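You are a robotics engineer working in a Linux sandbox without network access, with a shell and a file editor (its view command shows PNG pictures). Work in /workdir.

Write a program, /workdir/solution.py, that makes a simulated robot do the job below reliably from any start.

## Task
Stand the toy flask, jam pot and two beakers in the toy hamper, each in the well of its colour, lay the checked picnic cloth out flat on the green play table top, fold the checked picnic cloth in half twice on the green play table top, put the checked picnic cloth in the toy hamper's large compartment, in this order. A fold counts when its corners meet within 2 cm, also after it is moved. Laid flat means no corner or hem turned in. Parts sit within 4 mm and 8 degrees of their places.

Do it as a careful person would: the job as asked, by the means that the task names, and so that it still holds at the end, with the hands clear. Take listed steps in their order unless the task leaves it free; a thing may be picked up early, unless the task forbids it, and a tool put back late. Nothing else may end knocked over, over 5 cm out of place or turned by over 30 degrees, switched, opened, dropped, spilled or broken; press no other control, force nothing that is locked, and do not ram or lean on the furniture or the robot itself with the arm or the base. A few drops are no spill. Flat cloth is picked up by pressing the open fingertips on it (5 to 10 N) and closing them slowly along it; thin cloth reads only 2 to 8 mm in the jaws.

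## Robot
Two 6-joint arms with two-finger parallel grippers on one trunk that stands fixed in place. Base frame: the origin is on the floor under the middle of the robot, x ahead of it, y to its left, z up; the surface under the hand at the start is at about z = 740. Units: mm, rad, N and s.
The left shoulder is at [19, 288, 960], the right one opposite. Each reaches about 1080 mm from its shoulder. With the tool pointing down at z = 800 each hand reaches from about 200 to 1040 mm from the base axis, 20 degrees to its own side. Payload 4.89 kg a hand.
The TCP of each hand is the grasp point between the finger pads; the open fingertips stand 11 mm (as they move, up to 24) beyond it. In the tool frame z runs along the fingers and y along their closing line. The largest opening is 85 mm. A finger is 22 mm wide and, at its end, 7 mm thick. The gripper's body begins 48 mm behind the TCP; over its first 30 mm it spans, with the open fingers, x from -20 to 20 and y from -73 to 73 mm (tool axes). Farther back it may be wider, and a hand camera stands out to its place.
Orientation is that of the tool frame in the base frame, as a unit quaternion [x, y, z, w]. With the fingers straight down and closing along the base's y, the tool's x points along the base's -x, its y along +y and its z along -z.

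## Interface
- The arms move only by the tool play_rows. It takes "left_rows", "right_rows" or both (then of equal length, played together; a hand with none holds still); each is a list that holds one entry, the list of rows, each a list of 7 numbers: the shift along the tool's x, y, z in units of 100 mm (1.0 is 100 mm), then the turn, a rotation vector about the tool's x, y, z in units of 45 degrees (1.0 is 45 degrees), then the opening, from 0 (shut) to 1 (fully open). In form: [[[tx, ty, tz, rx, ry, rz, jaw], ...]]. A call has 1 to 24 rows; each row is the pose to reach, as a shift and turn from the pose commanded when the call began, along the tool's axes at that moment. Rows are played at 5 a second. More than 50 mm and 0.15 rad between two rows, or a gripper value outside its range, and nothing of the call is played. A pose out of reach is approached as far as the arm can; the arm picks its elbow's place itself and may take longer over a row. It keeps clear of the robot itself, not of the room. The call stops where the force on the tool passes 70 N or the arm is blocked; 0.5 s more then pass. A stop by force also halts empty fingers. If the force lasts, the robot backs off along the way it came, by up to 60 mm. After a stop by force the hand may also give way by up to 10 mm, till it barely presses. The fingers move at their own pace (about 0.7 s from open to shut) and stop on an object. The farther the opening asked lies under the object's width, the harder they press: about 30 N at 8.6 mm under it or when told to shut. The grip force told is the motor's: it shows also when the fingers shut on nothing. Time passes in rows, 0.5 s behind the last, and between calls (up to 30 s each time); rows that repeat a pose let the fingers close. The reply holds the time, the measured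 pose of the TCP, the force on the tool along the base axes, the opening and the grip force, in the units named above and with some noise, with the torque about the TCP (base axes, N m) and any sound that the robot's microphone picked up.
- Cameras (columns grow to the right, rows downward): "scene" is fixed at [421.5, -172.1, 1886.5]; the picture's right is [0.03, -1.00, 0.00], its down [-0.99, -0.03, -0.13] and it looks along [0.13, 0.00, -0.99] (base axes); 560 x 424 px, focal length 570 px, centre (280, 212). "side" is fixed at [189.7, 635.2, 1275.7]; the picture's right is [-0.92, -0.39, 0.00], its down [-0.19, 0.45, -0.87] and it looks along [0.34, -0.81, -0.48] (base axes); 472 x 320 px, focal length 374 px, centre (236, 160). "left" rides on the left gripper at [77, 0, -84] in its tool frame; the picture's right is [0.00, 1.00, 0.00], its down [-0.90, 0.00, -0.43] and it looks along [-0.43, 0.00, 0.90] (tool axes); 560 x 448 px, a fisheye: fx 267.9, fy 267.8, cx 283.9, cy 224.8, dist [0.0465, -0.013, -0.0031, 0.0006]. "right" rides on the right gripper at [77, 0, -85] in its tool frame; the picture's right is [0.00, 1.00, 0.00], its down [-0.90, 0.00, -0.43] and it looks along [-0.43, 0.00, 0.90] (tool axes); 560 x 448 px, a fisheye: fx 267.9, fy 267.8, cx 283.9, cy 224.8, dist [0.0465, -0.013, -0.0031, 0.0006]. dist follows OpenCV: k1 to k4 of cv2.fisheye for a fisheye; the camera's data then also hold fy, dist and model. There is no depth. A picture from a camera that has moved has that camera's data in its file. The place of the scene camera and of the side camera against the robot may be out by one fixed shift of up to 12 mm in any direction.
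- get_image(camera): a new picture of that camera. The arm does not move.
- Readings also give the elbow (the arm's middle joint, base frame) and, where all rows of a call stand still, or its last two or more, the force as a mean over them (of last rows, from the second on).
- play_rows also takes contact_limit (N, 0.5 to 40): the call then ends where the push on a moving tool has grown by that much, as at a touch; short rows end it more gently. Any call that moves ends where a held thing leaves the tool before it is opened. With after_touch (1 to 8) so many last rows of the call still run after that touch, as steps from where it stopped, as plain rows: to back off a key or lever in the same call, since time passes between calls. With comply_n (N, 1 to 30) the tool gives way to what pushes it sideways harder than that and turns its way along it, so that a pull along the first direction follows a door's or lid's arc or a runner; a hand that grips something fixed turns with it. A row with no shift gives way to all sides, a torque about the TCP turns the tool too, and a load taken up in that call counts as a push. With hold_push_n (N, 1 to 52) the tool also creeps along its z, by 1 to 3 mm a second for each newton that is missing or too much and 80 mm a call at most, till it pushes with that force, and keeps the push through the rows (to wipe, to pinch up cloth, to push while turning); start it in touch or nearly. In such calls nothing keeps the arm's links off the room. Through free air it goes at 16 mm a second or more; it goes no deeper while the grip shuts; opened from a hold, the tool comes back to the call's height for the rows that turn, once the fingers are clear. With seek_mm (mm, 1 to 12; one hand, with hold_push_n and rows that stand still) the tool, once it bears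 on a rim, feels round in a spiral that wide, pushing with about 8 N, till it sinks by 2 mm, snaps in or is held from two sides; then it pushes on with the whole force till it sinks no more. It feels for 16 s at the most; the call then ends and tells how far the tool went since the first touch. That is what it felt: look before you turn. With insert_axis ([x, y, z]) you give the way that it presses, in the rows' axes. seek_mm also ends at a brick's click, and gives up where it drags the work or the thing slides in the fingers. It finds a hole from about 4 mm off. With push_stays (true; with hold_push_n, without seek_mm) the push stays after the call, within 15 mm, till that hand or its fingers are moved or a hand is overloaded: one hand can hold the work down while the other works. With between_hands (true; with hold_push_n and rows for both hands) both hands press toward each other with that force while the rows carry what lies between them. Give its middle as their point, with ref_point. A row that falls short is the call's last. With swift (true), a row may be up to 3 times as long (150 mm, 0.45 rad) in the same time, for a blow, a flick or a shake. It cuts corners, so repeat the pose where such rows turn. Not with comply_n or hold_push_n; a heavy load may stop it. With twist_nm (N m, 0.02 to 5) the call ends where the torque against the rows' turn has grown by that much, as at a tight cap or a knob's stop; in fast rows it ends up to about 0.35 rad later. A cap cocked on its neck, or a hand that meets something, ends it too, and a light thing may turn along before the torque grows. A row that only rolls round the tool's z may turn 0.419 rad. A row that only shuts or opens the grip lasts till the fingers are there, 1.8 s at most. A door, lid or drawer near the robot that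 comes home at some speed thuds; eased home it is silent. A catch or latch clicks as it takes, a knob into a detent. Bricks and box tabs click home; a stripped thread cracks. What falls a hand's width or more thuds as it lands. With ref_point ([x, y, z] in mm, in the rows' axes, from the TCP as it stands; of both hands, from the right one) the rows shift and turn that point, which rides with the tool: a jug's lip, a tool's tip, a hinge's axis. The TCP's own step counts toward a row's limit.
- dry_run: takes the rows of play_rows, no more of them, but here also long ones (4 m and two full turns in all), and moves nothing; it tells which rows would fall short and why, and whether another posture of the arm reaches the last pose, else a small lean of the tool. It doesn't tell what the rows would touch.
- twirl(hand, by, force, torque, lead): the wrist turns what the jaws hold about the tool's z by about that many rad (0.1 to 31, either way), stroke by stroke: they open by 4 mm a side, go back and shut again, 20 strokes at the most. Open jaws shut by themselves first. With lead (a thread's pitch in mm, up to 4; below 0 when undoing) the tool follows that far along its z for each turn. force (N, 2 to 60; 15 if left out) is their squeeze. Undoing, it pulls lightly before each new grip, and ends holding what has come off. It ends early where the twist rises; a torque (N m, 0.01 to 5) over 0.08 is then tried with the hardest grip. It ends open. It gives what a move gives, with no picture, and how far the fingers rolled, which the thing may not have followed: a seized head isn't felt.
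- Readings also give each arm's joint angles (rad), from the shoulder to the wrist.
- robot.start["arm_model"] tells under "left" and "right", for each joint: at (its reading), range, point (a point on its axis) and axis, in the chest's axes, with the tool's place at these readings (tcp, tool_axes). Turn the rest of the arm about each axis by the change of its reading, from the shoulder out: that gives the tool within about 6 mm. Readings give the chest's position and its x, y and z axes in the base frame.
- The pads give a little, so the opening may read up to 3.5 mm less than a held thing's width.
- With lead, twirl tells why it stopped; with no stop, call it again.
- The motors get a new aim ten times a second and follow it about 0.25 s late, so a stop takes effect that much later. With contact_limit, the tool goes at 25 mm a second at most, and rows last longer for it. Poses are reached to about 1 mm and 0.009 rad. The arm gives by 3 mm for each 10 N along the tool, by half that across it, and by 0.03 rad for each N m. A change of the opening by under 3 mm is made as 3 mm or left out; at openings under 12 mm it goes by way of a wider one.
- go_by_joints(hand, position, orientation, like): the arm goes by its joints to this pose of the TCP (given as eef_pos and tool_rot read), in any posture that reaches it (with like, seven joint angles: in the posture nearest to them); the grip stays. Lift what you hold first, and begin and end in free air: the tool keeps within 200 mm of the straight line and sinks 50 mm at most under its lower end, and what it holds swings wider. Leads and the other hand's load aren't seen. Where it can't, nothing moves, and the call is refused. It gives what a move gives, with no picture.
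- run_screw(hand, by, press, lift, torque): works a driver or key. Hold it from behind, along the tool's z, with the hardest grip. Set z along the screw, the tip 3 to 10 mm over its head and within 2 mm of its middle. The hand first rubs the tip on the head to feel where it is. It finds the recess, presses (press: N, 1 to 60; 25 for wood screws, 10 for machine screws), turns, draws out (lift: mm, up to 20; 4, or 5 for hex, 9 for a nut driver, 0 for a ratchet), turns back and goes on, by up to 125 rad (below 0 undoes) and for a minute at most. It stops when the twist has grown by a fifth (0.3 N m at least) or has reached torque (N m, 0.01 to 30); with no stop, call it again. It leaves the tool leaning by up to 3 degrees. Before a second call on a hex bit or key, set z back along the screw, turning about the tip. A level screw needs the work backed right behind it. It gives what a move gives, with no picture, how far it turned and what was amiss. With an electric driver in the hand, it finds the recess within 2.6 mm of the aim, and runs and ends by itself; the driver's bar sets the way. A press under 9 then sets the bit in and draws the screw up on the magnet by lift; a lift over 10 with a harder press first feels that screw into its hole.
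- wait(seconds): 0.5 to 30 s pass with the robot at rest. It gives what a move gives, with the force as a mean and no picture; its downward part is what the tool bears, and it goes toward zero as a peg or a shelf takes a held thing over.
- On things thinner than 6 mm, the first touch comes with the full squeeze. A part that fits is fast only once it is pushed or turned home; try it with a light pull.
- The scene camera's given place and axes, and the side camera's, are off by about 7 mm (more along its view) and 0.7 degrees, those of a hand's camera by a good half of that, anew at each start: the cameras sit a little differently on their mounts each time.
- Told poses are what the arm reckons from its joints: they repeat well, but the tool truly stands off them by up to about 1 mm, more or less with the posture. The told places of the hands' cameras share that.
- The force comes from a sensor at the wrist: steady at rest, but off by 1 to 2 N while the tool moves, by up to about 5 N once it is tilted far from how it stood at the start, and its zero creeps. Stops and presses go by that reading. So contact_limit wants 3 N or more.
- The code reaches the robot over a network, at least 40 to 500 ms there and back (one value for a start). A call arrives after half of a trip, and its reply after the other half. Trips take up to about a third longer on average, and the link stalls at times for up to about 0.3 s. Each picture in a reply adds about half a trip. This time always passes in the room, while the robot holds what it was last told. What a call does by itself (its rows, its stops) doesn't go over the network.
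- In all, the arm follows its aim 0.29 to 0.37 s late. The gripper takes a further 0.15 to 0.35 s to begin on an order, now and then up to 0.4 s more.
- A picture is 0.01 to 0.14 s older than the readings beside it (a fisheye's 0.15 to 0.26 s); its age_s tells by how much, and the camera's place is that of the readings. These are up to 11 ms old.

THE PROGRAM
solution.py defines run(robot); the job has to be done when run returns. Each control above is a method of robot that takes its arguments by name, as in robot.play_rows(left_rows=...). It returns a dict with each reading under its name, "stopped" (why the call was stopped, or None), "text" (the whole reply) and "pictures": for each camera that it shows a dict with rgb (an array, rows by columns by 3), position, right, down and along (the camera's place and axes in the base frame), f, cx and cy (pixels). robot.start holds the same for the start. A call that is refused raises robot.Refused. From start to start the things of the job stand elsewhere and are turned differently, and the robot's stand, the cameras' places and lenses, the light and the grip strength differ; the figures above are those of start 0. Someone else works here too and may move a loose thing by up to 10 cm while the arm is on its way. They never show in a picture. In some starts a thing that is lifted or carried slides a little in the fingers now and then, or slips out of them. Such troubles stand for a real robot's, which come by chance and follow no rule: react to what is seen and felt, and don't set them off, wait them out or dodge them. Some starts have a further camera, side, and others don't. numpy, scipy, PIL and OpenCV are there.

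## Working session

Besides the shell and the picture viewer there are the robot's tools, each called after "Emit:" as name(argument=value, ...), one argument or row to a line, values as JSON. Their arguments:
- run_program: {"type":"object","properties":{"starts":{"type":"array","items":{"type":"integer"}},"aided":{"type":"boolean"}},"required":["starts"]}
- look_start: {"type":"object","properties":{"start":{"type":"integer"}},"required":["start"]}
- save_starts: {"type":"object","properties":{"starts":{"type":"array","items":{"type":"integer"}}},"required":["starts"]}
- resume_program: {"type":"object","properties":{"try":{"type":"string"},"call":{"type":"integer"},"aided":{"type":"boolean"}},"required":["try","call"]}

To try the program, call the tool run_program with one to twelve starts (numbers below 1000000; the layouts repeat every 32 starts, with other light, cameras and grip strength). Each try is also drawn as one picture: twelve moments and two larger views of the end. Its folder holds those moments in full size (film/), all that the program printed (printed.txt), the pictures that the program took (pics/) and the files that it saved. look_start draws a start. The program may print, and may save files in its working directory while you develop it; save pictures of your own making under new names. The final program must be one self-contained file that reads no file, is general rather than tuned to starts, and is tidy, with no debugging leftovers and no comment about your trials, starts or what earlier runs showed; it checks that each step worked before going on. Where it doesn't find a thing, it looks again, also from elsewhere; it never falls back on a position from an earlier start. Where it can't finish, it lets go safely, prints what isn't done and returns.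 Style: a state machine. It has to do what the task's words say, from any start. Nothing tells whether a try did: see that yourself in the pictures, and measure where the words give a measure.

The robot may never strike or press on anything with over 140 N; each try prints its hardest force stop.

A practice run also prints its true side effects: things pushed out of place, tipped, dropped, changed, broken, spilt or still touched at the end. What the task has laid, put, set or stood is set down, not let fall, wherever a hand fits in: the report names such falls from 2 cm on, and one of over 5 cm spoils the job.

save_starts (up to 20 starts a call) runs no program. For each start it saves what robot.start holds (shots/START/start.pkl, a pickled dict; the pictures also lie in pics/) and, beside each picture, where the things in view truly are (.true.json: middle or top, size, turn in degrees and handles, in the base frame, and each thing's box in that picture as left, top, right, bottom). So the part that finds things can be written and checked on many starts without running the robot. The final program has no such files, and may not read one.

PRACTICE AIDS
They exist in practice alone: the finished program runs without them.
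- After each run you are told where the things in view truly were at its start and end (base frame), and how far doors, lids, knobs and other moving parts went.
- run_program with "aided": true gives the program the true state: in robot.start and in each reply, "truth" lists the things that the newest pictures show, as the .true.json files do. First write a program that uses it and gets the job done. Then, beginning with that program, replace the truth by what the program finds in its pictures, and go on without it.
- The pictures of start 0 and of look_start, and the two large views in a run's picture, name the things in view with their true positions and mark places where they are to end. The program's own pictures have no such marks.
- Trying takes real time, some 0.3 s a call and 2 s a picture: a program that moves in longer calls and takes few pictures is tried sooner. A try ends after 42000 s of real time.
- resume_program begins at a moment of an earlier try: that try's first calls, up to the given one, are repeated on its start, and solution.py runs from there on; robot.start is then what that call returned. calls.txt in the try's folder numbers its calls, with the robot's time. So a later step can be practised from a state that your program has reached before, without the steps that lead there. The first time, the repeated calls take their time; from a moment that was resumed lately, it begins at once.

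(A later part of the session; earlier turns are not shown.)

```bash
cd /workdir; sed -n 1,345p dev/p6_job.py
```

```text
# ---------------------------------------------------------------------------------------- the job

class State(Enum):
    SURVEY = "find the table and the hamper"
    STAND_TOYS = "stand the toys in their wells"
    LAY_FLAT = "lay the cloth out flat"
    SMOOTH = "draw the cloth's sides taut"
    FOLD_ONCE = "fold the cloth in half"
    FOLD_TWICE = "fold the cloth in half again"
    PACK = "put the cloth in the hamper"
    CHECK = "make sure that the hamper is packed"
    DONE = "done"


class HeldToy(namedtuple("HeldToy", "toy foot axis")):
    """A toy in the right hand: its foot and its axis in the tool's axes, from the tip."""

    @classmethod
    def of(cls, sighting, pose):
        return cls(sighting.toy, (sighting.level(0) - pose.tip) @ pose.rot, sighting.axis @ pose.rot)

    def seen_from(self, pose):
        axis = pose.rot @ self.axis
        return Sighting(self.toy, pose.tip + pose.rot @ self.foot + axis * self.toy.height / 2, axis)

    def standing(self, foot, yaw, tilt=0.0):
        """The hand's pose, or poses, that hold the toy with its foot there, upright or tilted."""
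        lean = np.arctan2(-self.axis[0], -self.axis[2])
        pose = Pose(foot, yaw, (lean - np.sign(lean) * tilt) * heading(yaw), 2 * self.toy.radius - 5)
        return pose.shifted(-pose.rot @ self.foot)

    def lying(self, spot, top_bearing):
        """The hand's pose, or poses, that lay the toy on its side at the spot."""
        return self.standing(spot + self.toy.radius * UP, wrap(top_bearing + np.pi * (self.axis[0] > 0)), np.pi / 2)


class Job:
    """The state machine: each state's method looks, acts once and returns the next state."""

    MOST_VISITS = {State.SURVEY: 5, State.STAND_TOYS: 24, State.LAY_FLAT: 30, State.SMOOTH: 40}
    TOY_CARRY_Z = TABLE_Z + 63

    def __init__(self, robot):
        self.arms = Arms(robot)
        self.first_views = [View(picture, np.zeros(6)) for name, picture in robot.start["pictures"].items() if name != "side"]
        self.room = self.cloth = self.cloth_place = None
        self.toy_taken_at = None
        self.lead = np.pi
        self.tried, self.shares, self.pulled = [], [], []
        self.visits = Counter()

    def work(self):
        state = State.SURVEY
        while state is not State.DONE:
            self.visits[state] += 1
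            if self.visits[state] > self.MOST_VISITS.get(state, 8):
                break
            print("==", state.name)  #DBG
            try:
                state = getattr(self, state.name.lower())()
            except Trouble as trouble:
                print(f"While trying to {state.value}: {trouble}")
                self.let_go()
        self.let_go()
        return state

    # ------------------------------------------------------------------------------------ moving about

    def travel(self, goals, height=TRAVEL_Z):
        stations = self.room.way(self.arms.poses(), goals, height)
        if stations is None:
            raise Trouble("there is no free way for the hands")
        self.arms.move(*stations)

    def look_at(self, point, *viewpoint):
        self.travel({LEFT: PARKED[LEFT], RIGHT: self.room.viewpoint(point, *viewpoint)})
        return self.arms.look()

    def lift(self, hands, height, opening):
        """Opens the hands and draws them back along their fingers."""
        poses = {hand: pose.but(opening=opening) for hand, pose in self.arms.poses(hands).items()}
        self.arms.move(poses, {}, {hand: pose.shifted(-height * pose.rot[:, 2]) for hand, pose in poses.items()}, step=20)

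    def let_go(self):
        """Puts down whatever the hands hold and takes them out of the way."""
        self.cloth = None
        for step in (self.put_toy_back, self.put_cloth_down, self.open_hands, lambda: self.travel(PARKED)):
            try:
                if self.room:
                    step()
            except Trouble as trouble:
                print(f"While letting go: {trouble}")

    def open_hands(self):
        shut = [hand for hand in HANDS if self.arms.asked[hand] < 40]
        if shut:
            self.lift(shut, 20, 44.0)

    # ------------------------------------------------------------------------------------ the room

    def survey(self):
        """Finds the table and the hamper, and from the wells how the right camera sits on its mount."""
        views, self.first_views = self.first_views or [self.arms.look(name) for name in ("scene", *HANDS)], None
        table = find_table(views)
        hampers = [(view, find_hamper(view, table)) for view in views] if table else []
        hampers = [(norm(view.position - at(found.origin, TABLE_Z)), found) for view, found in hampers if found]
        if not hampers:
            self.arms.move({hand: pose.shifted((-25, 25, 25)) for hand, pose in self.arms.poses().items()})
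            raise Trouble("the table and the hamper are not in sight")
        self.room = room = Room(table, min(hampers, key=lambda entry: entry[0])[1])
        sights = []
        for spot, distance, yaw in (((WELL_ROW_X, 0), 215, -0.4), ((WELL_ROW_X, 0), 215, 1.9), ((0, -60), 340, 1.57)):
            view = self.look_at(at(room.hamper.world(spot), WELL_RIM_Z), distance + 15 * (self.visits[State.SURVEY] - 1), yaw)
            room.hamper = find_hamper(view, table) or room.hamper
            sights.append((view, room.hamper))
        self.arms.mount_error, room.hamper = calibrate(sights, room.hamper)
        overview = self.look_at(at(table.world((-40, -100)), TABLE_Z), 440)
        closer = find_table([overview, *(view for view, _ in sights)])
        room.table = closer if closer and norm(closer.origin - table.origin) < 50 else table
        KEEP.update(cal=self.arms.mount_error, hamper=tuple(room.hamper))  #DBG
        return State.STAND_TOYS

    def follow_hamper(self, view):
        """Takes over the hamper's place from its wells, else from its outline; tells whether it was moved far."""
        room = self.room
        wells = {toy: find_well(view, toy, room.hamper) for toy in TOYS if toy not in room.stood}
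        if all(found is None for found in wells.values()):
            wells = {toy: self.seat_of(toy, view) for toy in room.stood}
        shifts = [found[:2] - room.hamper.world(toy.well) for toy, found in wells.items() if found is not None]
        print("hamper", np.round(shifts, 1).tolist())  #DBG
        if shifts:
            shift = np.median(shifts, axis=0)
            room.hamper = Frame(room.hamper.origin + shift * ramp(norm(shift), 0.0, 2.0), room.hamper.yaw)
            return False
        seen = find_hamper(view, room.table)
        if seen is None:
            raise Trouble("the hamper is not in sight")
        print("hamper outline", seen.origin - room.hamper.origin, np.degrees(seen.yaw - room.hamper.yaw).round(1))  #DBG
        moved = norm(seen.origin - room.hamper.origin) + 100 * abs(seen.yaw - room.hamper.yaw) > 8
        if moved:
            room.hamper = seen
        return moved

    # ------------------------------------------------------------------------------------ the toys

    def stand_toys(self):
        waiting = [toy for toy in TOYS if toy not in self.room.stood]
        if not waiting:
            return State.LAY_FLAT
        toy = min(waiting, key=lambda toy: self.visits[toy] // 4)
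        self.visits[toy] += 1
        if toy not in self.room.loose:
            self.search_toy(toy)
        elif self.room.loose[toy].upright:
            self.put_in_well(self.room.loose.pop(toy))
        else:
            self.stand_up(self.room.loose.pop(toy))
        return State.STAND_TOYS

    def search_toy(self, wanted):
        """Looks from one place after another till the toy is seen, noting the other toys on the way."""
        room = self.room
        room.loose = {}
        for spot, yaw, aslant in (((20, -180), 1.57, 0.42), ((0, 0), 0.1, 0.1), ((40, -180), 0.0, 0.42), ((190, -40), 0.0, 0.3),
                                  ((-40, -420), 0.0, 0.3), ((180, -420), 0.0, 0.3), ((0, 0), 1.57, 0.42)):
            view = self.look_at(at(room.hamper.world(spot), WELL_RIM_Z), 330, yaw, aslant)
            if aslant < 0.2:
                self.follow_hamper(view)
                room.stood += [toy for toy in TOYS if toy not in room.stood and self.is_in_well(toy, view)]
            found = [find_toy(view, toy, room.table, room.hamper) for toy in TOYS if toy not in (*room.stood, *room.loose)]
            room.loose.update({sighting.toy: sighting for sighting in found if sighting})
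            if wanted in (*room.stood, *room.loose):
                return
        raise Trouble(f"the {wanted.name} is not in sight")

    def seat_of(self, toy, view):
        """The toy's middle, if the view shows it standing in its well; else None."""
        expected = self.room.in_well(toy)
        seen = expected.fitted(view, LEVEL_AXES)
        print("in well", toy.name, norm(seen.middle - expected.middle).round(1), round(seen.likeness(view, view.colour(toy.colour)), 2))  #DBG
        if norm(seen.middle - expected.middle) < 5 and seen.likeness(view, view.colour(toy.colour)) > 0.6:
            return seen.middle
        return None

    def is_in_well(self, toy, view):
        return self.seat_of(toy, view) is not None

    def toy_grip(self, sighting, purposes):
        """The best pose to take the toy in, and a function that gives the pose to put it down in once it is held.

        Each purpose gives a choice of such poses for a held toy; the first that can be served is taken.
        """
        room, toy = self.room, sighting.toy
        away = bearing(sighting.middle - ARM_BASE[RIGHT])
        turns = np.arange(-2.4, 2.5, 0.2) if sighting.upright else wrap(bearing(sighting.axis) - away + np.array([0, np.pi]))
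        yaw, lean = (grid.ravel() for grid in np.meshgrid(away + turns, np.arange(-1.1, 1.11, 0.1)))
        grips = Pose(sighting.level(toy.grip_at), yaw, lean[:, None] * heading(yaw), 2 * toy.radius + 18)
        grips = grips.shifted((10 if sighting.upright else 6) * grips.rot[..., 2])
        slack = np.minimum(room.slack(RIGHT, grips), room.slack(RIGHT, grips.shifted(70 * UP)))
        ideal = np.zeros(2) if sighting.upright else -np.pi / 4 * sighting.axis[:2]
        costs = 2 * norm(grips.lean - ideal) + 0.1 * np.abs(yaw - np.pi / 2) - ramp(slack, 0, 15)
        for places, index in product(purposes, sorted(np.flatnonzero(slack > 0), key=costs.__getitem__)[:80]):
            ends = places(HeldToy.of(sighting, grips[index]))
            free = np.minimum(room.slack(RIGHT, ends.shifted(4 * UP)), room.slack(RIGHT, ends.shifted(60 * UP))) > 0
            if free.any():
                return grips[index], lambda held: places(held)[tuple(np.argwhere(free)[0])]
        raise Trouble(f"the {toy.name} can't be reached")

    def take_toy(self, sighting, *purposes):
        """Takes the toy, looking again from above it and once more before the jaws shut."""
        arms, toy = self.arms, sighting.toy
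        for _ in range(3):
            grip, place = self.toy_grip(sighting, purposes)
            self.travel({RIGHT: grip.shifted(UP * (toy.height - toy.grip_at + 35))})
            seen, sighting = sighting, find_toy(arms.look(), toy, self.room.table, self.room.hamper)
            if sighting is None or sighting.upright != seen.upright:
                raise Trouble(f"the {toy.name} is not where it was")
            if norm(sighting.level(0) - seen.level(0)) < 5:
                break
        grip = grip.shifted(sighting.middle - seen.middle)
        touched = arms.move({RIGHT: grip.but(tip=at(grip.tip, arms.pose(RIGHT).tip[2] - 10))}, {RIGHT: grip}, contact_limit=6)
        view = arms.look()
        seen = sighting.fitted(view, LEVEL_AXES)
        print("take", toy.name, "lean %.1f" % norm(grip.lean), seen.middle - sighting.middle, round(seen.likeness(view, view.colour(toy.colour)), 2))  #DBG
        if touched or norm(seen.middle - sighting.middle) > 4 or seen.likeness(view, view.colour(toy.colour)) < 0.5:
            raise Trouble(f"the {toy.name} is not between the jaws")
        self.toy_taken_at = grip.but(opening=2 * toy.radius - 5)
        arms.move({RIGHT: self.toy_taken_at}, hold=2)
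        if abs(arms.width(RIGHT) - 2 * toy.radius) > 3.8:
            raise Trouble(f"the jaws did not shut on the {toy.name}")
        return HeldToy.of(seen.fitted(arms.look(), LEVEL_AXES), arms.pose(RIGHT)), place

    def after_sliding(self, held, view):
        """The held toy as it now sits in the jaws."""
        pose = self.arms.pose(RIGHT)
        seen = held.seen_from(pose).fitted(view, np.eye(3), pose.rot[:, 1])
        if seen.likeness(view, view.colour(held.toy.colour)) < 0.4:
            raise Trouble(f"the {held.toy.name} has shifted in the jaws")
        now = HeldToy.of(seen, pose)
        print("slid", now.foot - held.foot, (now.axis - held.axis)[0] * 57 // 1)  #DBG
        return now if norm((now.foot - held.foot) / (2.0, 2.0, 3.0)) > 1 else held

    def put_in_well(self, sighting):
        arms, room, toy = self.arms, self.room, sighting.toy
        turns = np.array([1.57, 1.3, 1.85, -1.57])
        held, place = self.take_toy(sighting, lambda held: held.standing(room.in_well(toy).level(0), room.hamper.yaw + turns))
        above = (self.TOY_CARRY_Z - HAMPER_FLOOR_Z) * UP
        for reach in (1.3, 2.6, 2.0):
            for _ in range(3):
                beside = place(held).shifted(above + at(48 * heading(room.hamper.yaw), 0))
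                self.travel({RIGHT: room.reaching(RIGHT, beside)}, beside.tip[2])
                view = arms.look()
                if not self.follow_hamper(view):
                    break
            held = self.after_sliding(held, view)
            if self.feel_for_well(place(held), above, reach):
                break
        else:
            raise Trouble(f"the {toy.name} does not go into its well")
        self.release_toy()
        if self.is_in_well(toy, arms.look()):
            room.stood.append(toy)

    def feel_for_well(self, seated, above, reach):
        """Lowers the toy gently, on the spot and then that far round it, till it sinks past the well's rim."""
        arms, rim = self.arms, (WELL_RIM_Z + 5 - HAMPER_FLOOR_Z) * UP
        arms.move({RIGHT: seated.shifted(above)}, {RIGHT: seated.shifted(rim + 4 * UP)}, step=25)
        for offset in (np.zeros(2), *reach * heading(np.arange(5) * 0.8 * np.pi + reach)):
            aim = seated.shifted(at(offset, 0))
            arms.move({RIGHT: aim.shifted(rim)}, {}, {RIGHT: aim.shifted(-6 * UP)}, step=5, contact_limit=4)
            print("set", arms.pose(RIGHT).tip - seated.tip)  #DBG
            if arms.pose(RIGHT).tip[2] < seated.tip[2] + 7:
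                return True
            arms.move({RIGHT: aim.shifted(rim)})
        return False

    def stand_up(self, sighting):
        """Stands a fallen toy on a bare part of the table; where that is out of reach, first lays it more handily."""
        room = self.room
        view = self.look_at(sighting.middle, 260)
        sighting = find_toy(view, sighting.toy, room.table, room.hamper)
        if sighting is None or sighting.upright:
            return
        grid = Map(room.table, TABLE_HALF - 20, 5.0)
        bare = np.pad(view.sample([view.green], grid.points)[0] > 0.5, 1).astype(np.uint8)
        spots = grid.points[::5, ::5][cv2.distanceTransform(bare, cv2.DIST_L2, 3)[1:-1:5, 1:-1:5] * grid.pitch > 55]
        spots = spots[np.argsort(norm(spots - sighting.middle) + norm(spots[:, :2] - HANDY_PLACE))[:12], None]
        yaws = np.array([0.0, 0.6, -0.6, 1.2, -1.2, 1.8, -1.8, 2.4, -2.4])
        homeward = bearing(ARM_BASE[RIGHT] - sighting.middle) + yaws[:5]
        held, place = self.take_toy(sighting, lambda held: held.standing(spots, yaws), lambda held: held.lying(spots, homeward))
        self.travel({RIGHT: place(held).shifted(25 * UP)})
        self.toy_taken_at = place(self.after_sliding(held, self.arms.look()))
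        self.put_toy_back()

    def put_toy_back(self):
        place, self.toy_taken_at = self.toy_taken_at, None
        if place and self.arms.width(RIGHT) > place.opening + 1:
            if norm((self.arms.pose(RIGHT).tip - place.tip)[:2]) > 15:
                self.travel({RIGHT: place.shifted(20 * UP)}, TRAVEL_Z + 15)
            self.arms.move({RIGHT: place.shifted(6 * UP)}, {RIGHT: place.shifted(-8 * UP)}, step=5, contact_limit=4)
            self.release_toy()

    def release_toy(self):
        self.toy_taken_at = None
        pose = self.arms.pose(RIGHT).but(opening=self.arms.width(RIGHT) + 9)
        self.arms.move({RIGHT: pose}, {}, {RIGHT: pose.shifted(60 * UP)}, step=25)

    # ------------------------------------------------------------------------------------ handling the cloth

    def see_cloth(self, distance=440):
        """The cloth as it lies now, seen whole from above."""
        room = self.room
        spots = [room.table.world(spot) for spot in ((-40, -150), (0, 130), (100, -250), (-150, -250), (150, 200))]
        for spot in spots if self.cloth is None else ():
            for _ in range(3):
                view = self.look_at(at(spot if self.cloth_place is None else self.cloth_place, TABLE_Z), distance)
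                cloth = Cloth(view, room.table, room.hamper)
                self.cloth_place = cloth.centre if cloth.seen else None
                print("SEE", TS(), *(("share %.2f" % cloth.share, cloth.whole, cloth.sides.round(), "unev %.1f" % cloth.unevenness) if cloth.seen else ()))  #DBG
                if not cloth.seen or cloth.whole:
                    break
                distance += 40
            if cloth.seen:
                self.cloth = cloth
                break
        if self.cloth is None:
            raise Trouble("the cloth is not in sight")
        return self.cloth

    def holding(self):
        return [hand for hand in HANDS if self.arms.asked[hand] == 0 and self.arms.width(hand) > 0.4]

    def reach_cloth(self, poses):
        """Takes the hands to the cloth and, if it lies spread or folded, makes sure that it is still there."""
        cloth, self.cloth = self.cloth, None
        self.travel(poses)
        if cloth.unevenness < 14 and cloth.has_moved(self.arms.look()):
            raise Trouble("the cloth has been moved")

    def pinch(self, poses, layers=1):
        """Presses the open fingertips on the cloth and shuts them slowly, so that a ridge rises between them.

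        A single layer is clamped only once the fingertips are just off the table, which keeps its ridge upright.
```

```bash
cd /workdir; sed -n 345,700p dev/p6_job.py
```

```text
        A single layer is clamped only once the fingertips are just off the table, which keeps its ridge upright.
        """
        arms, push = self.arms, min(6 + 2 * layers, PAR["push"])
        for attempt in range(3):
            opening = TALL_PINCH if attempt else float(max(pose.opening for pose in poses.values()))
            if attempt:
                arms.move(*({hand: pose.but(opening=opening).shifted(rise * UP) for hand, pose in poses.items()}
                            for rise in (10, 10, 0)))
            openings = [opening] * 5 + list(np.linspace(opening, 12, int(opening) // 6)[1:]) + [0.0] * (layers > 1)
            now = arms.poses(poses)
            with suppress(Trouble):
                arms.move(*({hand: now[hand].but(opening=jaw) for hand in now} for jaw in openings), hold_push_n=push)
            W = [(arms.width(hand), arms.readings[hand + "_contact_force"][2]) for hand in poses]  #DBG
            eased = {hand: pose.shifted((2 + ARM_GIVE * push) * UP) for hand, pose in arms.poses(poses).items()}
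            with suppress(Trouble):
                arms.move(eased, {hand: pose.but(opening=0.0) for hand, pose in eased.items()}, step=3)
            print("pinched", W, [(hand[0], arms.width(hand), round(arms.pose(hand).tip[2] - 740, 1), round(float(norm(poses[hand].lean)), 1)) for hand in poses]); PICS(self, poses)  #DBG
            poses = {hand: pose for hand, pose in poses.items() if hand not in self.holding()}
            if not poses:
                return
        raise Trouble("the pinch missed the cloth")

    def carry(self, stations, step, **options):
        self.arms.move(*stations, step=step, hold=1, **options)
        if len(self.holding()) < len(stations[0]):
            raise Trouble("the cloth has slipped out of the jaws")

    def open_out(self, outward, stroke):
        """Opens the jaws while they press on the cloth, which spreads the ridge; the hands give way outward."""
        poses, openings = self.arms.poses(outward), np.array([13, 13, 13, 13, 13, 20, 27, 34, 41, 48, 48])
        stations = [{hand: pose.but(opening=jaw).shifted(at(stroke * jaw / openings[-1] * heading(outward[hand]), 0))
                     for hand, pose in poses.items()} for jaw in openings]
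        self.arms.move(stations[0], hold=1)
        self.arms.move(*stations[1:], hold_push_n=5)
        print("opened", [(round(self.arms.pose(h).tip[2] - 740, 1), self.arms.readings[h + "_contact_force"][2]) for h in outward])  #DBG
        self.lift(outward, 40, openings[-1])

    def lay(self, plan):
        self.lead = plan.goal.yaw
        self.arms.move(*plan.lay[:-1], step=30)
        self.arms.move(plan.lay[-1], step=8)
        SNAP(self, "laid")  #DBG
        outward = {hand: grip.outward + plan.swing for hand, grip in plan.grips.items()}
        self.tried = [np.array([plan.lay[-1][hand].tip[:2] + 60 * heading(way) for hand, way in outward.items()])]
        self.cloth_place = plan.goal.world((-CLOTH_SIDE / 2, 0))
        self.pulled = []
        self.open_out(outward, CORNER_HOLD.stroke)

    def lay_by_one_hand(self, hand):
        pose = self.arms.pose(hand)
        outward = min(pose.yaw + np.array([-0.5, 0.5]) * np.pi, key=lambda angle: abs(wrap(angle - self.lead)))
        start = Frame(pose.tip[:2] + 30 * heading(self.lead), self.lead)
        plan = self.room.plan_on_table([{hand: Grip(pose, outward, 0.0)}], start, CORNER_HOLD)
        if plan is None:
            raise Trouble("there is no room to lay the cloth")
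        self.carry(plan.carry, 38)
        self.lay(plan)

    def put_cloth_down(self):
        """One hand lets go of lifted cloth, and the other lays it on the table."""
        held = self.arms.poses(self.holding())
        if any(pose.tip[2] > TABLE_Z + 40 for pose in held.values()):
            hand, other = (RIGHT, LEFT) if RIGHT in held else (LEFT, RIGHT)
            self.lift([other], 20, 44.0)
            self.travel({other: PARKED[other]})
            self.lay_by_one_hand(hand)

    # ------------------------------------------------------------------------------------ laying it flat

    def lay_flat(self):
        cloth = self.see_cloth()
        if self.is_flat(cloth):
            self.shares = []
            return State.FOLD_ONCE
        if self.slack_sides(cloth):
            return State.SMOOTH
        self.shares.append(cloth.share)
        stuck = len(self.shares) > 3 and max(self.shares[-3:]) < min(self.shares[-4] + 0.05, 0.85)
        best = (-np.inf,)
        choices = [(promise - 0.6 * self.staleness(corners), corners) for promise, corners in self.choices(cloth, stuck)]
        for promise, corners in sorted(choices, key=lambda choice: -choice[0]):
            if promise > best[0]:
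                for plan in self.spreading_plans(cloth, corners):
                    best = max(best, (promise - 0.25 * plan.cost, plan, corners), key=lambda entry: entry[0])
        if len(best) == 1:
            raise Trouble("no corner of the cloth can be reached")
        _, plan, corners = best
        print("CHOSE", [(TID(k.point), int(np.degrees(k.angle)), round(k.sureness, 1)) for k in corners], "d %d" % norm(corners[0].point - corners[-1].point), "merit %.1f cost %.1f swing %.1f lead %d" % (best[0], plan.cost, plan.swing, np.degrees(plan.goal.yaw)), "out", [int(np.degrees(wrap(g.outward + plan.swing - plan.goal.yaw))) for g in plan.grips.values()], "of", [(TID(k.point), round(k.sureness, 1)) for k in cloth.corners if k.sureness > .2 or TID(k.point) != "-"])  #DBG
        self.tried.append(np.array([corner.point for corner in corners]))
        self.lead = plan.goal.yaw - plan.swing
        self.reach_cloth(plan.poses)
        self.pinch(plan.poses)
        self.carry(plan.carry[:1], 38)
        if cloth.share < 0.75:
            self.shake(plan.grips)
        self.carry(plan.carry[1:], 38)
        self.lead = plan.goal.yaw
        if len(corners) == 1:
            self.shares = []
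        elif norm(corners[0].point - corners[1].point) < 0.97 * CLOTH_SIDE or corners[1].sureness < 0.5:
            plan = self.stretch(plan, corners)
        self.lay(plan)
        return State.LAY_FLAT

    @staticmethod
    def is_flat(cloth):
        """The outline is the whole square, and no stripe is missing along any side."""
        return (cloth.unevenness < 9 and np.all(np.abs(cloth.sides - CLOTH_SIDE) < 11)
                and all(cloth.stripes_along(side)[1][-1] > CLOTH_SIDE - 1 for side in range(4)))

    def choices(self, cloth, stuck):
        """Corners to take, singly or in pairs with the truer one first, each choice with how much it promises.

        Hung by one corner, a heap comes down as a kite with its side corners tucked under. Hung by its apex and a
        shoulder, the kite comes down with a whole hem showing, and hung by the ends of that hem it comes down flat.
        """
        for corner in cloth.corners:
            yield 0.15 + 0.6 * corner.sureness + norm(corner.point - cloth.centre) / 600, (corner,)
        if stuck:
            return
        length, shoulders = cloth.shoulders()
        for apex, shoulder, width in shoulders:
            yield ramp(length / CLOTH_SIDE, 1.0, 1.17) * (1.3 + width / 200), (apex, shoulder)
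        for pair in permutations(cloth.corners, 2):
            other, surer = sorted(pair, key=lambda corner: corner.sureness)
            span = norm(surer.point - other.point) / CLOTH_SIDE
            if 0.55 < span < 1.1:
                trust = 1.2 + surer.sureness + 0.8 * other.sureness
                yield cloth.hem_between(*pair) * ramp(span, 0.35, 0.9) * trust, (surer, other)

    def staleness(self, corners):
        """How often the same choice has just been made."""
        return sum(len(points) == len(corners) and all(norm(points - corner.point).min() < 45 for corner in corners)
                   for points in self.tried)

    def spreading_plans(self, cloth, corners):
        room, origin = self.room, np.mean([corner.point for corner in corners], axis=0)
        if len(corners) == 1:
            start, hold = Frame(origin, bearing(-corners[0].sides.sum(axis=0))), CORNER_HOLD
        else:
            line = corners[0].point - corners[1].point
            start = Frame(origin, bearing(left_of(line) * (1 if left_of(line) @ (origin - cloth.centre) > 0 else -1)))
            span = max(norm(line), CLOTH_SIDE)
            hold = hem_hold(span, span - norm(line), start.local(corners[0].point)[1])
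        for order in permutations(corners):
            sites = {hand: corner_sites(cloth, corner, room.hamper, start.yaw) for hand, corner in zip((RIGHT, LEFT), order)}
            plan = room.plan_on_table(room.grips(sites, PAR["w0"]), start, hold)
            if plan:
                yield plan

    def shake(self, hands):
        """Shakes the hanging cloth, well above the toys, so that its bunches fall open."""
        poses = self.arms.poses(hands)
        for rise, way in product((90, 40), (-1, 1)):
            low, high = ({hand: self.room.reaching(hand, pose.shifted(shift)) for hand, pose in poses.items()}
                         for shift in (rise * UP, at(way * 70 * heading(self.lead), rise + 80)))
            if self.room.is_clear(self.arms.poses(), [low, high]):
                SNAP(self, "unshaken")  #DBG
                self.carry([low], 38)
                self.carry([high, high, low, low] * 3 + [high, low] * 3 + [low] * 2, 130, swift=True)
                self.carry([poses], 20)
                SNAP(self, "shaken")  #DBG
                return

    def stretch(self, plan, corners):
        """Draws the hands apart till the held edge is taut, which tells its length, and plans anew how to lay it."""
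        arms, room, poses = self.arms, self.room, self.arms.poses()
        line = poses[LEFT].tip - poses[RIGHT].tip
        for span, left_part in product(CLOTH_SIDE * np.array([1.16, 1.05, 0.95, 0.85]), (0.5, 0.2, 0.8)):
            wider = unit(line) * max(span - norm(line), 0)
            apart = {hand: room.reaching(hand, poses[hand].shifted(wider * part))
                     for hand, part in zip(HANDS, (left_part, left_part - 1))}
            if room.is_clear(poses, [apart]):
                break
        else:
            raise Trouble("there is no room to stretch the cloth")
        arms.move({hand: pose.shifted(-SIDE[hand] * 8 * unit(line)) for hand, pose in poses.items()})
        taut = arms.move(apart, step=4, contact_limit=3.5)
        poses = arms.poses()
        line, middle = poses[LEFT].tip - poses[RIGHT].tip, (poses[LEFT].tip + poses[RIGHT].tip) / 2
        print("stretched", taut, int(norm(line)), int(span), [arms.width(hand) for hand in HANDS]); SNAP(self, "taut")  #DBG
        if len(self.holding()) < 2 or not taut and norm(line) > 1.1 * CLOTH_SIDE:
            raise Trouble("the hands do not hold one edge of the cloth")
        arms.move({hand: pose.shifted(-SIDE[hand] * 4 * unit(line)) for hand, pose in poses.items()})
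        grips = {hand: Grip(arms.pose(hand), grip.outward + plan.swing, 0.0) for hand, grip in plan.grips.items()}
        start = Frame(middle[:2] + 27 * heading(plan.goal.yaw), plan.goal.yaw)
        surer_side = left_of(heading(plan.goal.yaw - plan.swing)) @ (corners[0].point - corners[1].point)
        hold = hem_hold(norm(line) + 20, 0.0, surer_side)._replace(lead=plan.goal.yaw)
        plan = room.plan_on_table([grips], start, hold)
        if plan is None:
            raise Trouble("there is no room to lay the cloth")
        self.carry(plan.carry, 30)
        return plan

    def slack_sides(self, cloth):
        """The sides of a spread cloth that ridges still shorten and that haven't been pulled yet, shortest first."""
        if cloth.share < 0.78 or cloth.unevenness > 32:
            return []
        sides = sorted(zip(cloth.tips, np.roll(cloth.tips, -1, axis=0)), key=lambda ends: norm(ends[1] - ends[0]))
        return [(one, other) for one, other in sides if norm(other - one) < CLOTH_SIDE - 9
                and all(norm((one + other) / 2 - middle) > 80 for middle in self.pulled)]

    def smooth(self):
        """Presses a fingertip on each end of a short side and draws the two apart."""
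        arms, cloth = self.arms, self.see_cloth()
        if self.is_flat(cloth) or not self.slack_sides(cloth):
            return State.LAY_FLAT
        ends = np.array(self.slack_sides(cloth)[0])
        middle, along = ends.mean(axis=0), unit(ends[1] - ends[0])
        self.pulled.append(middle)
        line = middle + 16 * unit(cloth.centre - middle) + np.arange(-170, 171)[:, None] * along
        line = line[[cloth.depth(point) > 0 for point in line]]
        stroke = at(max(CLOTH_SIDE + 8 - len(line), 8) / 2 * along, 0)
        sites = [[Site(at(spot, TABLE_Z + 8), bearing(along) + skew, 0.2 * abs(skew)) for skew in (0, -0.8, 0.8, 1.57)]
                 for spot in line[[9, -10]]]
        ways = [grips for order in permutations(sites) for grips in self.room.grips(dict(zip(HANDS, order)), 0.0)]
        for grips in sorted(ways, key=lambda grips: sum(grip.cost for grip in grips.values())):
            poses = {hand: grip.pose for hand, grip in grips.items()}
            apart = {hand: self.room.reaching(hand, pose.shifted(stroke * np.sign((pose.tip[:2] - middle) @ along)))
                     for hand, pose in poses.items()}
            if self.room.is_clear(poses, [apart]) and self.room.way(arms.poses(), poses, TRAVEL_Z):
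                break
        else:
            print("unreached", ends.round().tolist(), len(ways), self.room.table)  #DBG
            raise Trouble("a side of the cloth is out of the hands' reach")
        self.reach_cloth(poses)
        arms.move(*[poses] * 6, apart, step=3, hold=1, hold_push_n=5)
        print("pulled", [TID(p) for p in ends], int(norm(ends[1] - ends[0])), "stroke %d" % norm(stroke), [(round(arms.pose(h).tip[2] - 740, 1), round(float(norm(poses[h].lean)), 1)) for h in HANDS])  #DBG
        self.lift(HANDS, 40, 0.0)
        return State.SMOOTH

    # ------------------------------------------------------------------------------------ folding and packing

    def fold_once(self):
        cloth = self.see_cloth()
        if not self.is_flat(cloth):
            return State.LAY_FLAT
        self.fold([cloth.middles[0::2], cloth.middles[1::2]], 1)
        return State.FOLD_TWICE

    def fold_twice(self):
        cloth = self.see_cloth(360)
        long = int(cloth.sides.argmax()) % 2
        if not self.is_folded(cloth, np.roll([1.0, 0.5, 1.0, 0.5], long)):
            return State.LAY_FLAT
        loose, folded = sorted(side_middles(cloth.box)[long::2], key=lambda point: point @ heading(self.lead))
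        self.fold([(loose + 8 * unit(folded - loose), folded - 3 * unit(folded - loose))], 2)
        return State.PACK

    @staticmethod
    def is_folded(cloth, parts):
        """Layers that lie askew on each other make the outline larger than that part of the cloth's sides."""
        excess = cloth.sides / parts - CLOTH_SIDE
        return cloth.unevenness < 14 and excess.max() < 24 and excess.min() > -28

    def ridge_grips(self, ends, opening):
        """The ways to pinch a ridge along the line from one edge of the cloth to the other."""
        lead = bearing(left_of(ends[0] - ends[1]))
        sites = [[Site(at(end + 15 * unit(other - end), TABLE_Z + 8), lead, 0.0)] for end, other in permutations(ends)]
        return [way for order in permutations(sites) for way in self.room.grips(dict(zip(HANDS, order)), opening)]

    def fold(self, lines, layers):
        """Lifts the cloth by one of these middle lines, so that its halves hang together, and lays it."""
        opening = LOW_PINCH if layers == 1 else PAR["w2"]
        plan = self.cheapest(
            self.room.plan_on_table(self.ridge_grips(line, opening), Frame((left + right) / 2, bearing(left_of(right - left))),
                                    fold_hold(norm(left - right))) for line in lines for left, right in permutations(line))
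        self.reach_cloth(plan.poses)
        self.pinch(plan.poses, layers)
        self.carry(plan.carry[:1], 22)
        self.carry(plan.carry[1:], 22)
        SNAP(self, "hung")  #DBG
        self.cloth_place, self.lead = plan.goal.world((-CLOTH_SIDE / 4, 0)), plan.goal.yaw
        self.arms.move(*plan.lay, step=21)
        self.lift(HANDS, 35, 30.0)

    def cheapest(self, plans):
        plan = min(filter(None, plans), key=lambda plan: plan.cost, default=None)
        if plan is None:
            raise Trouble("the cloth is out of the hands' reach")
        print("plan cost %.1f swing %.1f lead %d" % (plan.cost, plan.swing, np.degrees(plan.goal.yaw)), plan.goal.origin, "yaws", [round(float(g.pose.yaw), 1) for g in plan.grips.values()], "end leans", [round(float(norm(p.lean)), 1) for p in plan.lay[-1].values()])  #DBG
        return plan

    def pack(self):
        """Lifts the folded cloth by a ridge next to its corners, which keeps them together, and lays it in the hamper."""
        room = self.room
        self.see_hamper()
        cloth = self.see_cloth(300)
        if not self.is_folded(cloth, 0.5):
            return State.LAY_FLAT
        ends = cloth.box[np.argsort(cloth.box @ heading(self.lead))[:2]]
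        across = left_of(ends[0] - ends[1])
        start = Frame(ends.mean(axis=0), bearing(-across * np.sign(across @ heading(self.lead))))
        places = [(0.0, Frame(room.hamper.world(COMPARTMENT + 68 * heading(swing)), room.hamper.yaw + swing))
                  for swing in np.pi / 2 * np.arange(-1, 3)]
        ways = self.ridge_grips(ends - (PAR["w3"] / 2 + 22) * heading(start.yaw), PAR["w3"])
        plan = self.cheapest([room.plan(ways, start, places, PACK_HOLD)])
        self.reach_cloth(plan.poses)
        self.pinch(plan.poses, 4)
        self.carry(plan.carry[:1], 22)
        self.carry(plan.carry[1:], 22)
        SNAP(self, "hung")  #DBG
        self.arms.move(*plan.lay, step=15)
        SNAP(self, "laid")  #DBG
        self.open_out(dict.fromkeys(HANDS, plan.goal.yaw), 0)
        return State.CHECK

    def see_hamper(self):
        for _ in range(3):
            view = self.look_at(at(self.room.hamper.origin, HAMPER_FLOOR_Z), 300)
            if not self.follow_hamper(view):
                break
        return view

    def check(self):
        room, view = self.room, self.see_hamper()
        room.stood = [toy for toy in TOYS if self.is_in_well(toy, view)]
        cloth = Cloth(view, room.table, room.hamper, HAMPER_FLOOR_Z + 6)
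        print("END", TS(), *(("share %.2f" % cloth.share, cloth.sides.round(), "unev %.1f" % cloth.unevenness) if cloth.seen else ()))  #DBG
        return State.DONE


def run(robot):
    state = Job(robot).work()
    steps = list(State)
    if state is not State.DONE:
        print("Not done: " + "; ".join(step.value for step in steps[steps.index(state):-1]) + ".")
```

```bash
cd /workdir; cat dev/x10.py; cat dev/hook.py dev/lim.py dev/rs.py dev/t10.py dev/t11.py
```

```text
OVERHANG, GRIP_OUT, GRIP_IN, SIDE_LEAN = 27.0, 17.0, 12.0, 0.8
def ends_of(self, cloth):
    """near and far corners, left first, in the table's frame"""
    box = self.room.table.local(cloth.box)
    near, far = box[np.argsort(box[:, 0])].reshape(2, 2, 2)
    return near[np.argsort(-near[:, 1])], far[np.argsort(-far[:, 1])]

def slide(self, start, goal, length):
    arms, room = self.arms, self.room
    spots = [(0, 0)] if length < 220 else [(length / 2 - 50, 0), (50 - length / 2, 0)]
    options = [(start, goal)] if abs(start.yaw) < 0.6 else [(start._replace(yaw=start.yaw - k * np.sign(start.yaw) * 2 * np.pi / len(spots)), goal) for k in (0, 1)]
    cost, stations = min((way for s, g in options for way in room.slides(spots, s, g)), key=lambda way: way[0])
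    print("slide %.1f" % cost, [(h[0], stations[-1][h].tip.round().tolist(), " ".join("%d" % round(10 * norm(s[h].lean)) for s in stations)) for h in stations[0]])
    self.reach_cloth({h: p.shifted(2 * UP) for h, p in stations[0].items()})
    arms.move(*[stations[0]] * 5, *stations, step=14, hold_push_n=7)
    print("force", [(arms.readings[h + "_contact_force"], arms.pose(h).tip - stations[-1][h].tip) for h in stations[0]])
    with suppress(Trouble):
        self.lift(stations[0], 30, 65.0)

def to_edge(self, along, y):
    room = self.room
    for n in range(3):
        cloth = self.see_cloth(360)
        edges = np.roll(cloth.box, -1, axis=0) - cloth.box
        k = int(np.argmax(unit(edges) @ heading(along)))
        along = bearing(edges[k] - edges[k - 2])
        length = (cloth.sides[k] + cloth.sides[k - 2]) / 2
        centre = cloth.box.mean(axis=0)
        goal = room.table.world((-TABLE_HALF[0] - OVERHANG + length / 2, y))
        print("box", cloth.box.round().tolist(), "off", goal - centre, "along %.2f" % along)
        if n == 2 or abs(along) < 0.07 and np.all(np.abs(goal - centre) < (6, 20)):
            return cloth
        slide(self, Frame(centre, along), Frame(goal, 0.0), length)
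        self.cloth_place = goal - (0.35 * length, 0)
        along = 0.0

def side_plan(self, steps):
    room, best = self.room, {}
    for hand, flip in product(HANDS, (0, -np.pi, np.pi)):
        ideal = [side_grips(room.table.world(tips), TABLE_Z + z, roll, lean, jaw, (flip, flip))[hand] for tips, z, roll, lean, jaw in steps]
        poses = [room.reaching(hand, p, 0.0) for p in ideal]
        off = [norm(p.lean - q.lean) + 9 * (room.slack(hand, p) < 0) for p, q in zip(poses, ideal)]
        if hand not in best or sum(off) < sum(best[hand][0]): best[hand] = off, poses, flip
    print("side", [(round(b[2]), " ".join("%d" % round(10 * o) for o in b[0])) for b in best.values()])
    if max(max(b[0]) for b in best.values()) > 5: raise SystemError
    return [dict(zip(HANDS, pair)) for pair in zip(*(best[h][1] for h in HANDS))]

OUT = np.array([(0, 1.0), (0, -1.0)])
def scoop_steps(near, far):
    x = -TABLE_HALF[0] - GRIP_OUT
    tips = near + (far - near) * ((x - near[:, 0]) / (far - near)[:, 0])[:, None] - GRIP_IN * OUT
    return tips, [(tips + 18 * OUT, 22, 0, SIDE_LEAN, 44.0), (tips + 18 * OUT, -3, 0, SIDE_LEAN, 44.0), (tips, -3, 0, SIDE_LEAN, 44.0), (tips, -3, 0, SIDE_LEAN, 0.0)]

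def both(self, tag):
    for h in HANDS: self.arms.look(h)
    print(tag, [self.arms.width(h) for h in HANDS], TS())

def scoop(self, st):
    self.reach_cloth(st[0])
    print("touch", self.arms.move(st[1], st[2], step=5, contact_limit=5)); both(self, "around")
    self.arms.move(st[3], hold=2); both(self, "shut")

def fold_twice(self):
    arms, room = self.arms, self.room
    cloth = self.see_cloth(360)
    long = int(cloth.sides.argmax())
    cloth = to_edge(self, bearing(cloth.box[(long + 1) % 4] - cloth.box[long]), -8)
    near, far = ends_of(self, cloth)
    tips, steps = scoop_steps(near, far)
    ends = far - GRIP_IN * OUT - unit(far - near) * 1.1 * (tips - near)[:, :1]
    R = norm(ends - tips).mean() / 2
    for part, z, roll, lean in ((0.03, 18, 0.25, .8), (0.16, 56, 0.8, 0.9), (0.33, 105, 1.3, 1.1), (0.5, R - 14, 1.57, 1.1), (0.67, 105, 1.85, 1.1), (0.85, 52, 2.35, 0.95), (0.96, 24, 2.9, 0.8), (1, 10, np.pi, 0.8)):
        steps.append((tips + part * (ends - tips) - 3 * np.sin(roll) * OUT, z, roll, lean, 0.0))
    steps += [(ends, 13, np.pi, 0.8, 13.0), (ends + 22 * OUT, 17, np.pi, 0.8, 13.0), (ends + 30 * OUT, 50, np.pi, 0.8, 13.0)]
    st = side_plan(self, steps)
    scoop(self, st)
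    arms.move(*st[4:8], step=15); both(self, "up")
    arms.move(*st[8:-3], step=15); both(self, "down")
    with suppress(Trouble): arms.move(st[-3], hold=2)
    arms.move(*st[-2:], step=8); both(self, "free")
    self.cloth_place = room.table.world(far.mean(axis=0) - (75, 0))
    return State.PACK

def pack(self):
    arms, room = self.arms, self.room
    cloth = to_edge(self, np.pi, -8)
    near, far = ends_of(self, cloth)
    tips, steps = scoop_steps(near, far)
    L = norm(far - tips - GRIP_IN * OUT).mean()
    ends = room.table.local(room.hamper.world(COMPARTMENT + (78 - L, 0) + norm(tips[0] - tips[1]) / 2 * OUT))
    steps += [(tips + (10, 0), 30, 0.3, 0.85, 0.0), (tips + (70, 0), 120, 0.8, 1.0, 0.0), (tips + (110, 0), L + 50, 0.9, 1.0, 0.0), (ends + (L - 12, 0), L + 50, 0.9, 1.0, 0.0),
              (ends + (L - 12, 0), L + 5, 0.9, 1.0, 0.0), (ends + (35, 0), 58, 0.7, 0.8, 0.0), (ends, 18, 0.0, 0.55, 0.0)]
    steps += [(ends, 20, 0, 0.55, 15.0), (ends + 14 * OUT, 38, 0, 0.55, 15.0), (ends + 30 * OUT, 75, 0, 0.55, 15.0)]
    st = side_plan(self, steps)
    scoop(self, st)
    arms.move(*st[4:9], step=22, hold=2); both(self, "up")
    arms.move(*st[9:-3], step=15); both(self, "down")
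    with suppress(Trouble): arms.move(st[-3], hold=2)
    arms.move(*st[-2:], step=8); both(self, "free")
    return State.CHECK
Job.fold_twice, Job.pack = fold_twice, pack
Job.MOST_VISITS.update({State.FOLD_TWICE: 1, State.PACK: 1})


import time, builtins, traceback, pickle
np.set_printoptions(precision=1, suppress=True, linewidth=250, legacy="1.25")
class Spy:
    n = 0; t = 0; truth = {}; t0 = time.time(); shots = []
    def __init__(s, robot):
        s.r = robot; s.start = robot.start; s.Refused = robot.Refused; s.see(robot.start)
    def see(s, rep):
        Spy.t = rep.get("time_s", Spy.t)
        b = [t for t in rep.get("truth", []) if t["name"] == "toy beaker"]
        for t in rep.get("truth", []): Spy.truth[t["name"]] = t
        if b: Spy.truth["beakers"] = b
    def __getattr__(s, name):
        def call(**kw):
            rep = getattr(s.r, name)(**kw); Spy.n += 1; s.see(rep)
            extra = [l[:110] for l in rep["text"].split("\n") if l and not l.startswith(("left_", "right_", "time_s", "chest", "left joints", "right joints", "stops so far", "hardest press")) and "as was asked" not in l]
            if extra and name != "get_image": print("  !", rep.get("left_width"), rep.get("right_width"), extra)
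            if name == "get_image":
                Spy.shots.append(dict(n=Spy.n, cam=kw["camera"], truth=rep.get("truth")))
            return rep
        return call
def print(*a):
    with open("log.txt", "a") as f: builtins.print(f"[{Spy.n} p{len(Spy.shots)-1} {Spy.t:.0f}s]", *a, file=f)
def TC():
    t = Spy.truth.get("checked picnic cloth")
    return np.array(t["own_corners"]) if t else None
def TS():
    t = Spy.truth.get("checked picnic cloth")
    return " ".join("%d,%d,%d" % (c[0], c[1], c[2] - 740) for c in t["own_corners"]) + f" open {t['lies_open']} top {t['top_z']-740:.0f}" if t else ""
def TID(p):
    c = TC()
    if c is None: return "?"
    d = norm(c[:, :2] - p); return int(d.argmin()) if d.min() < 20 else "-"
def SNAP(job, tag):
    if Spy.truth:
        job.arms.look("side" if "side" in job.arms.robot.start.get("pictures", {}) else "scene"); print(" ", tag, TS())
def PICS(job, hands):
    if Spy.truth and job.visits[State.FOLD_ONCE]:
        for h in hands: job.arms.look(h)
        print("  pics", TS())
run_plain = run
def run(robot):
    try: run_plain(Spy(robot))
    except Exception: print("CRASH", traceback.format_exc()[-900:]); builtins.print("CRASH")
    print("real", int(time.time() - Spy.t0))
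    pickle.dump(dict(shots=Spy.shots, keep=KEEP), open("shots.pkl", "wb"))
KEEP = {}

import os
def _init(self, robot, plain=Job.__init__):
    plain(self, robot); S = [0, 1, 2, 3, 4, 5, 8, 9, 12, 14, 20, 24]; n = os.getcwd().split("start")[-1]; i = S.index(int(n)) if n.isdigit() and int(n) in S else 0
    PAR.update(inset=(36.0, 45.0)[i % 2], w2=(33.0, 33.0, 54.0)[i % 3], push=(12, 7, 7)[i % 3], w3=(36.0, 54.0)[i // 2 % 2]); print("PAR", PAR)
Job.__init__ = _init
def _flat(self, plain=Job.lay_flat):
    if self.visits[State.FOLD_TWICE] or Spy.t > 400 and not (self.is_flat(self.see_cloth()) or self.slack_sides(self.see_cloth())): return State.DONE
    return plain(self)
Job.lay_flat = _flat
Job.is_folded = staticmethod(lambda cloth, parts: cloth.unevenness < 22 and np.abs(cloth.sides - CLOTH_SIDE * np.array(parts)).max() < 30)
Job.MOST_VISITS.update({State.FOLD_ONCE: 3, State.FOLD_TWICE: 3, State.PACK: 3})
# build solution.py for a resume: python3 rs.py run start STATE [extra.py]   (extra may define exp(job))
import sys,pickle,os,numpy as np
r,s,state=int(sys.argv[1]),sys.argv[2],sys.argv[3]
K=pickle.load(open(f'/workdir/runs/{r:03d}_start{s}/shots.pkl','rb'))['keep']
src=f'''

def _init(self, robot, plain=Job.__init__):
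    robot.start = dict(robot.start, pictures={{}}); plain(self, robot)
    hamper = Frame(np.array({list(map(float,K['hamper'][0]))}), {float(K['hamper'][1])})
    self.room = Room(Frame(hamper.origin + [75, -268], 0.0), hamper); self.arms.mount_error = np.array({list(map(float,K['cal']))})
    KEEP.update(cal=self.arms.mount_error, hamper=tuple(hamper))
    if "{state}" != "STAND_TOYS": self.room.stood = list(TOYS)
Job.__init__ = _init
Job.survey = lambda self: exp(self) or State.{state}
def exp(job): pass
'''
for f in sys.argv[4:]: src+=open('/workdir/dev/'+f).read()
open('/workdir/dev/_rs.py','w').write(src); os.system('sh /workdir/dev/b.sh _rs.py')
import sys
exec(open('/workdir/solution.py').read())
import builtins
print = builtins.print
class J: pass
class C: pass
for hx,hy in ((600,-17),(500,-117),(500,83),(600,83),(650,-167),(650,33),(700,-17),(750,-17),(750,83),(800,83),(850,33)):
    j=J(); hamper=Frame(np.array([hx,hy],float),0.0); j.room=Room(Frame(hamper.origin+[75,-268],0.0),hamper); j.room.stood=list(TOYS); j.arms=None
    def scoop(s,st): raise KeyError
    for f,L in ((fold_twice,292),(pack,150)):
        c=C(); c.box=j.room.table.world([(-272,-82),(-272+L,-82),(-272+L,66),(-272,66)]); c.sides=np.array([L,148,L,148.]); j.see_cloth=lambda d:c
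        to_edge=lambda s,a,y:c
        print(hx,hy,f.__name__,end=' ')
        try: f(j)
        except (KeyError,SystemError): pass
import sys
exec(open('/workdir/solution.py').read())
import builtins
print = builtins.print
class J:
    def reach_cloth(s,p): raise KeyError
for hx,hy in ((600,-17),(500,-117),(500,83),(600,83),(650,-167),(650,33),(700,-17),(750,-17),(750,83),(800,83),(850,33)):
    j=J(); hamper=Frame(np.array([hx,hy],float),0.0); j.room=Room(Frame(hamper.origin+[75,-268],0.0),hamper); j.room.stood=list(TOYS); j.arms=None; T=j.room.table
    for c,a,L in (((-140,-20),-1.57,294),((-55,-8),3.1,150)):
        print(hx,hy,end=' '); t=time.time()
        try: slide(j,Frame(T.world(c),a),Frame(T.world((-272+L/2,-8)),0.0),L)
        except KeyError: pass
        except ValueError: print('none')
print(time.time()-t)
```

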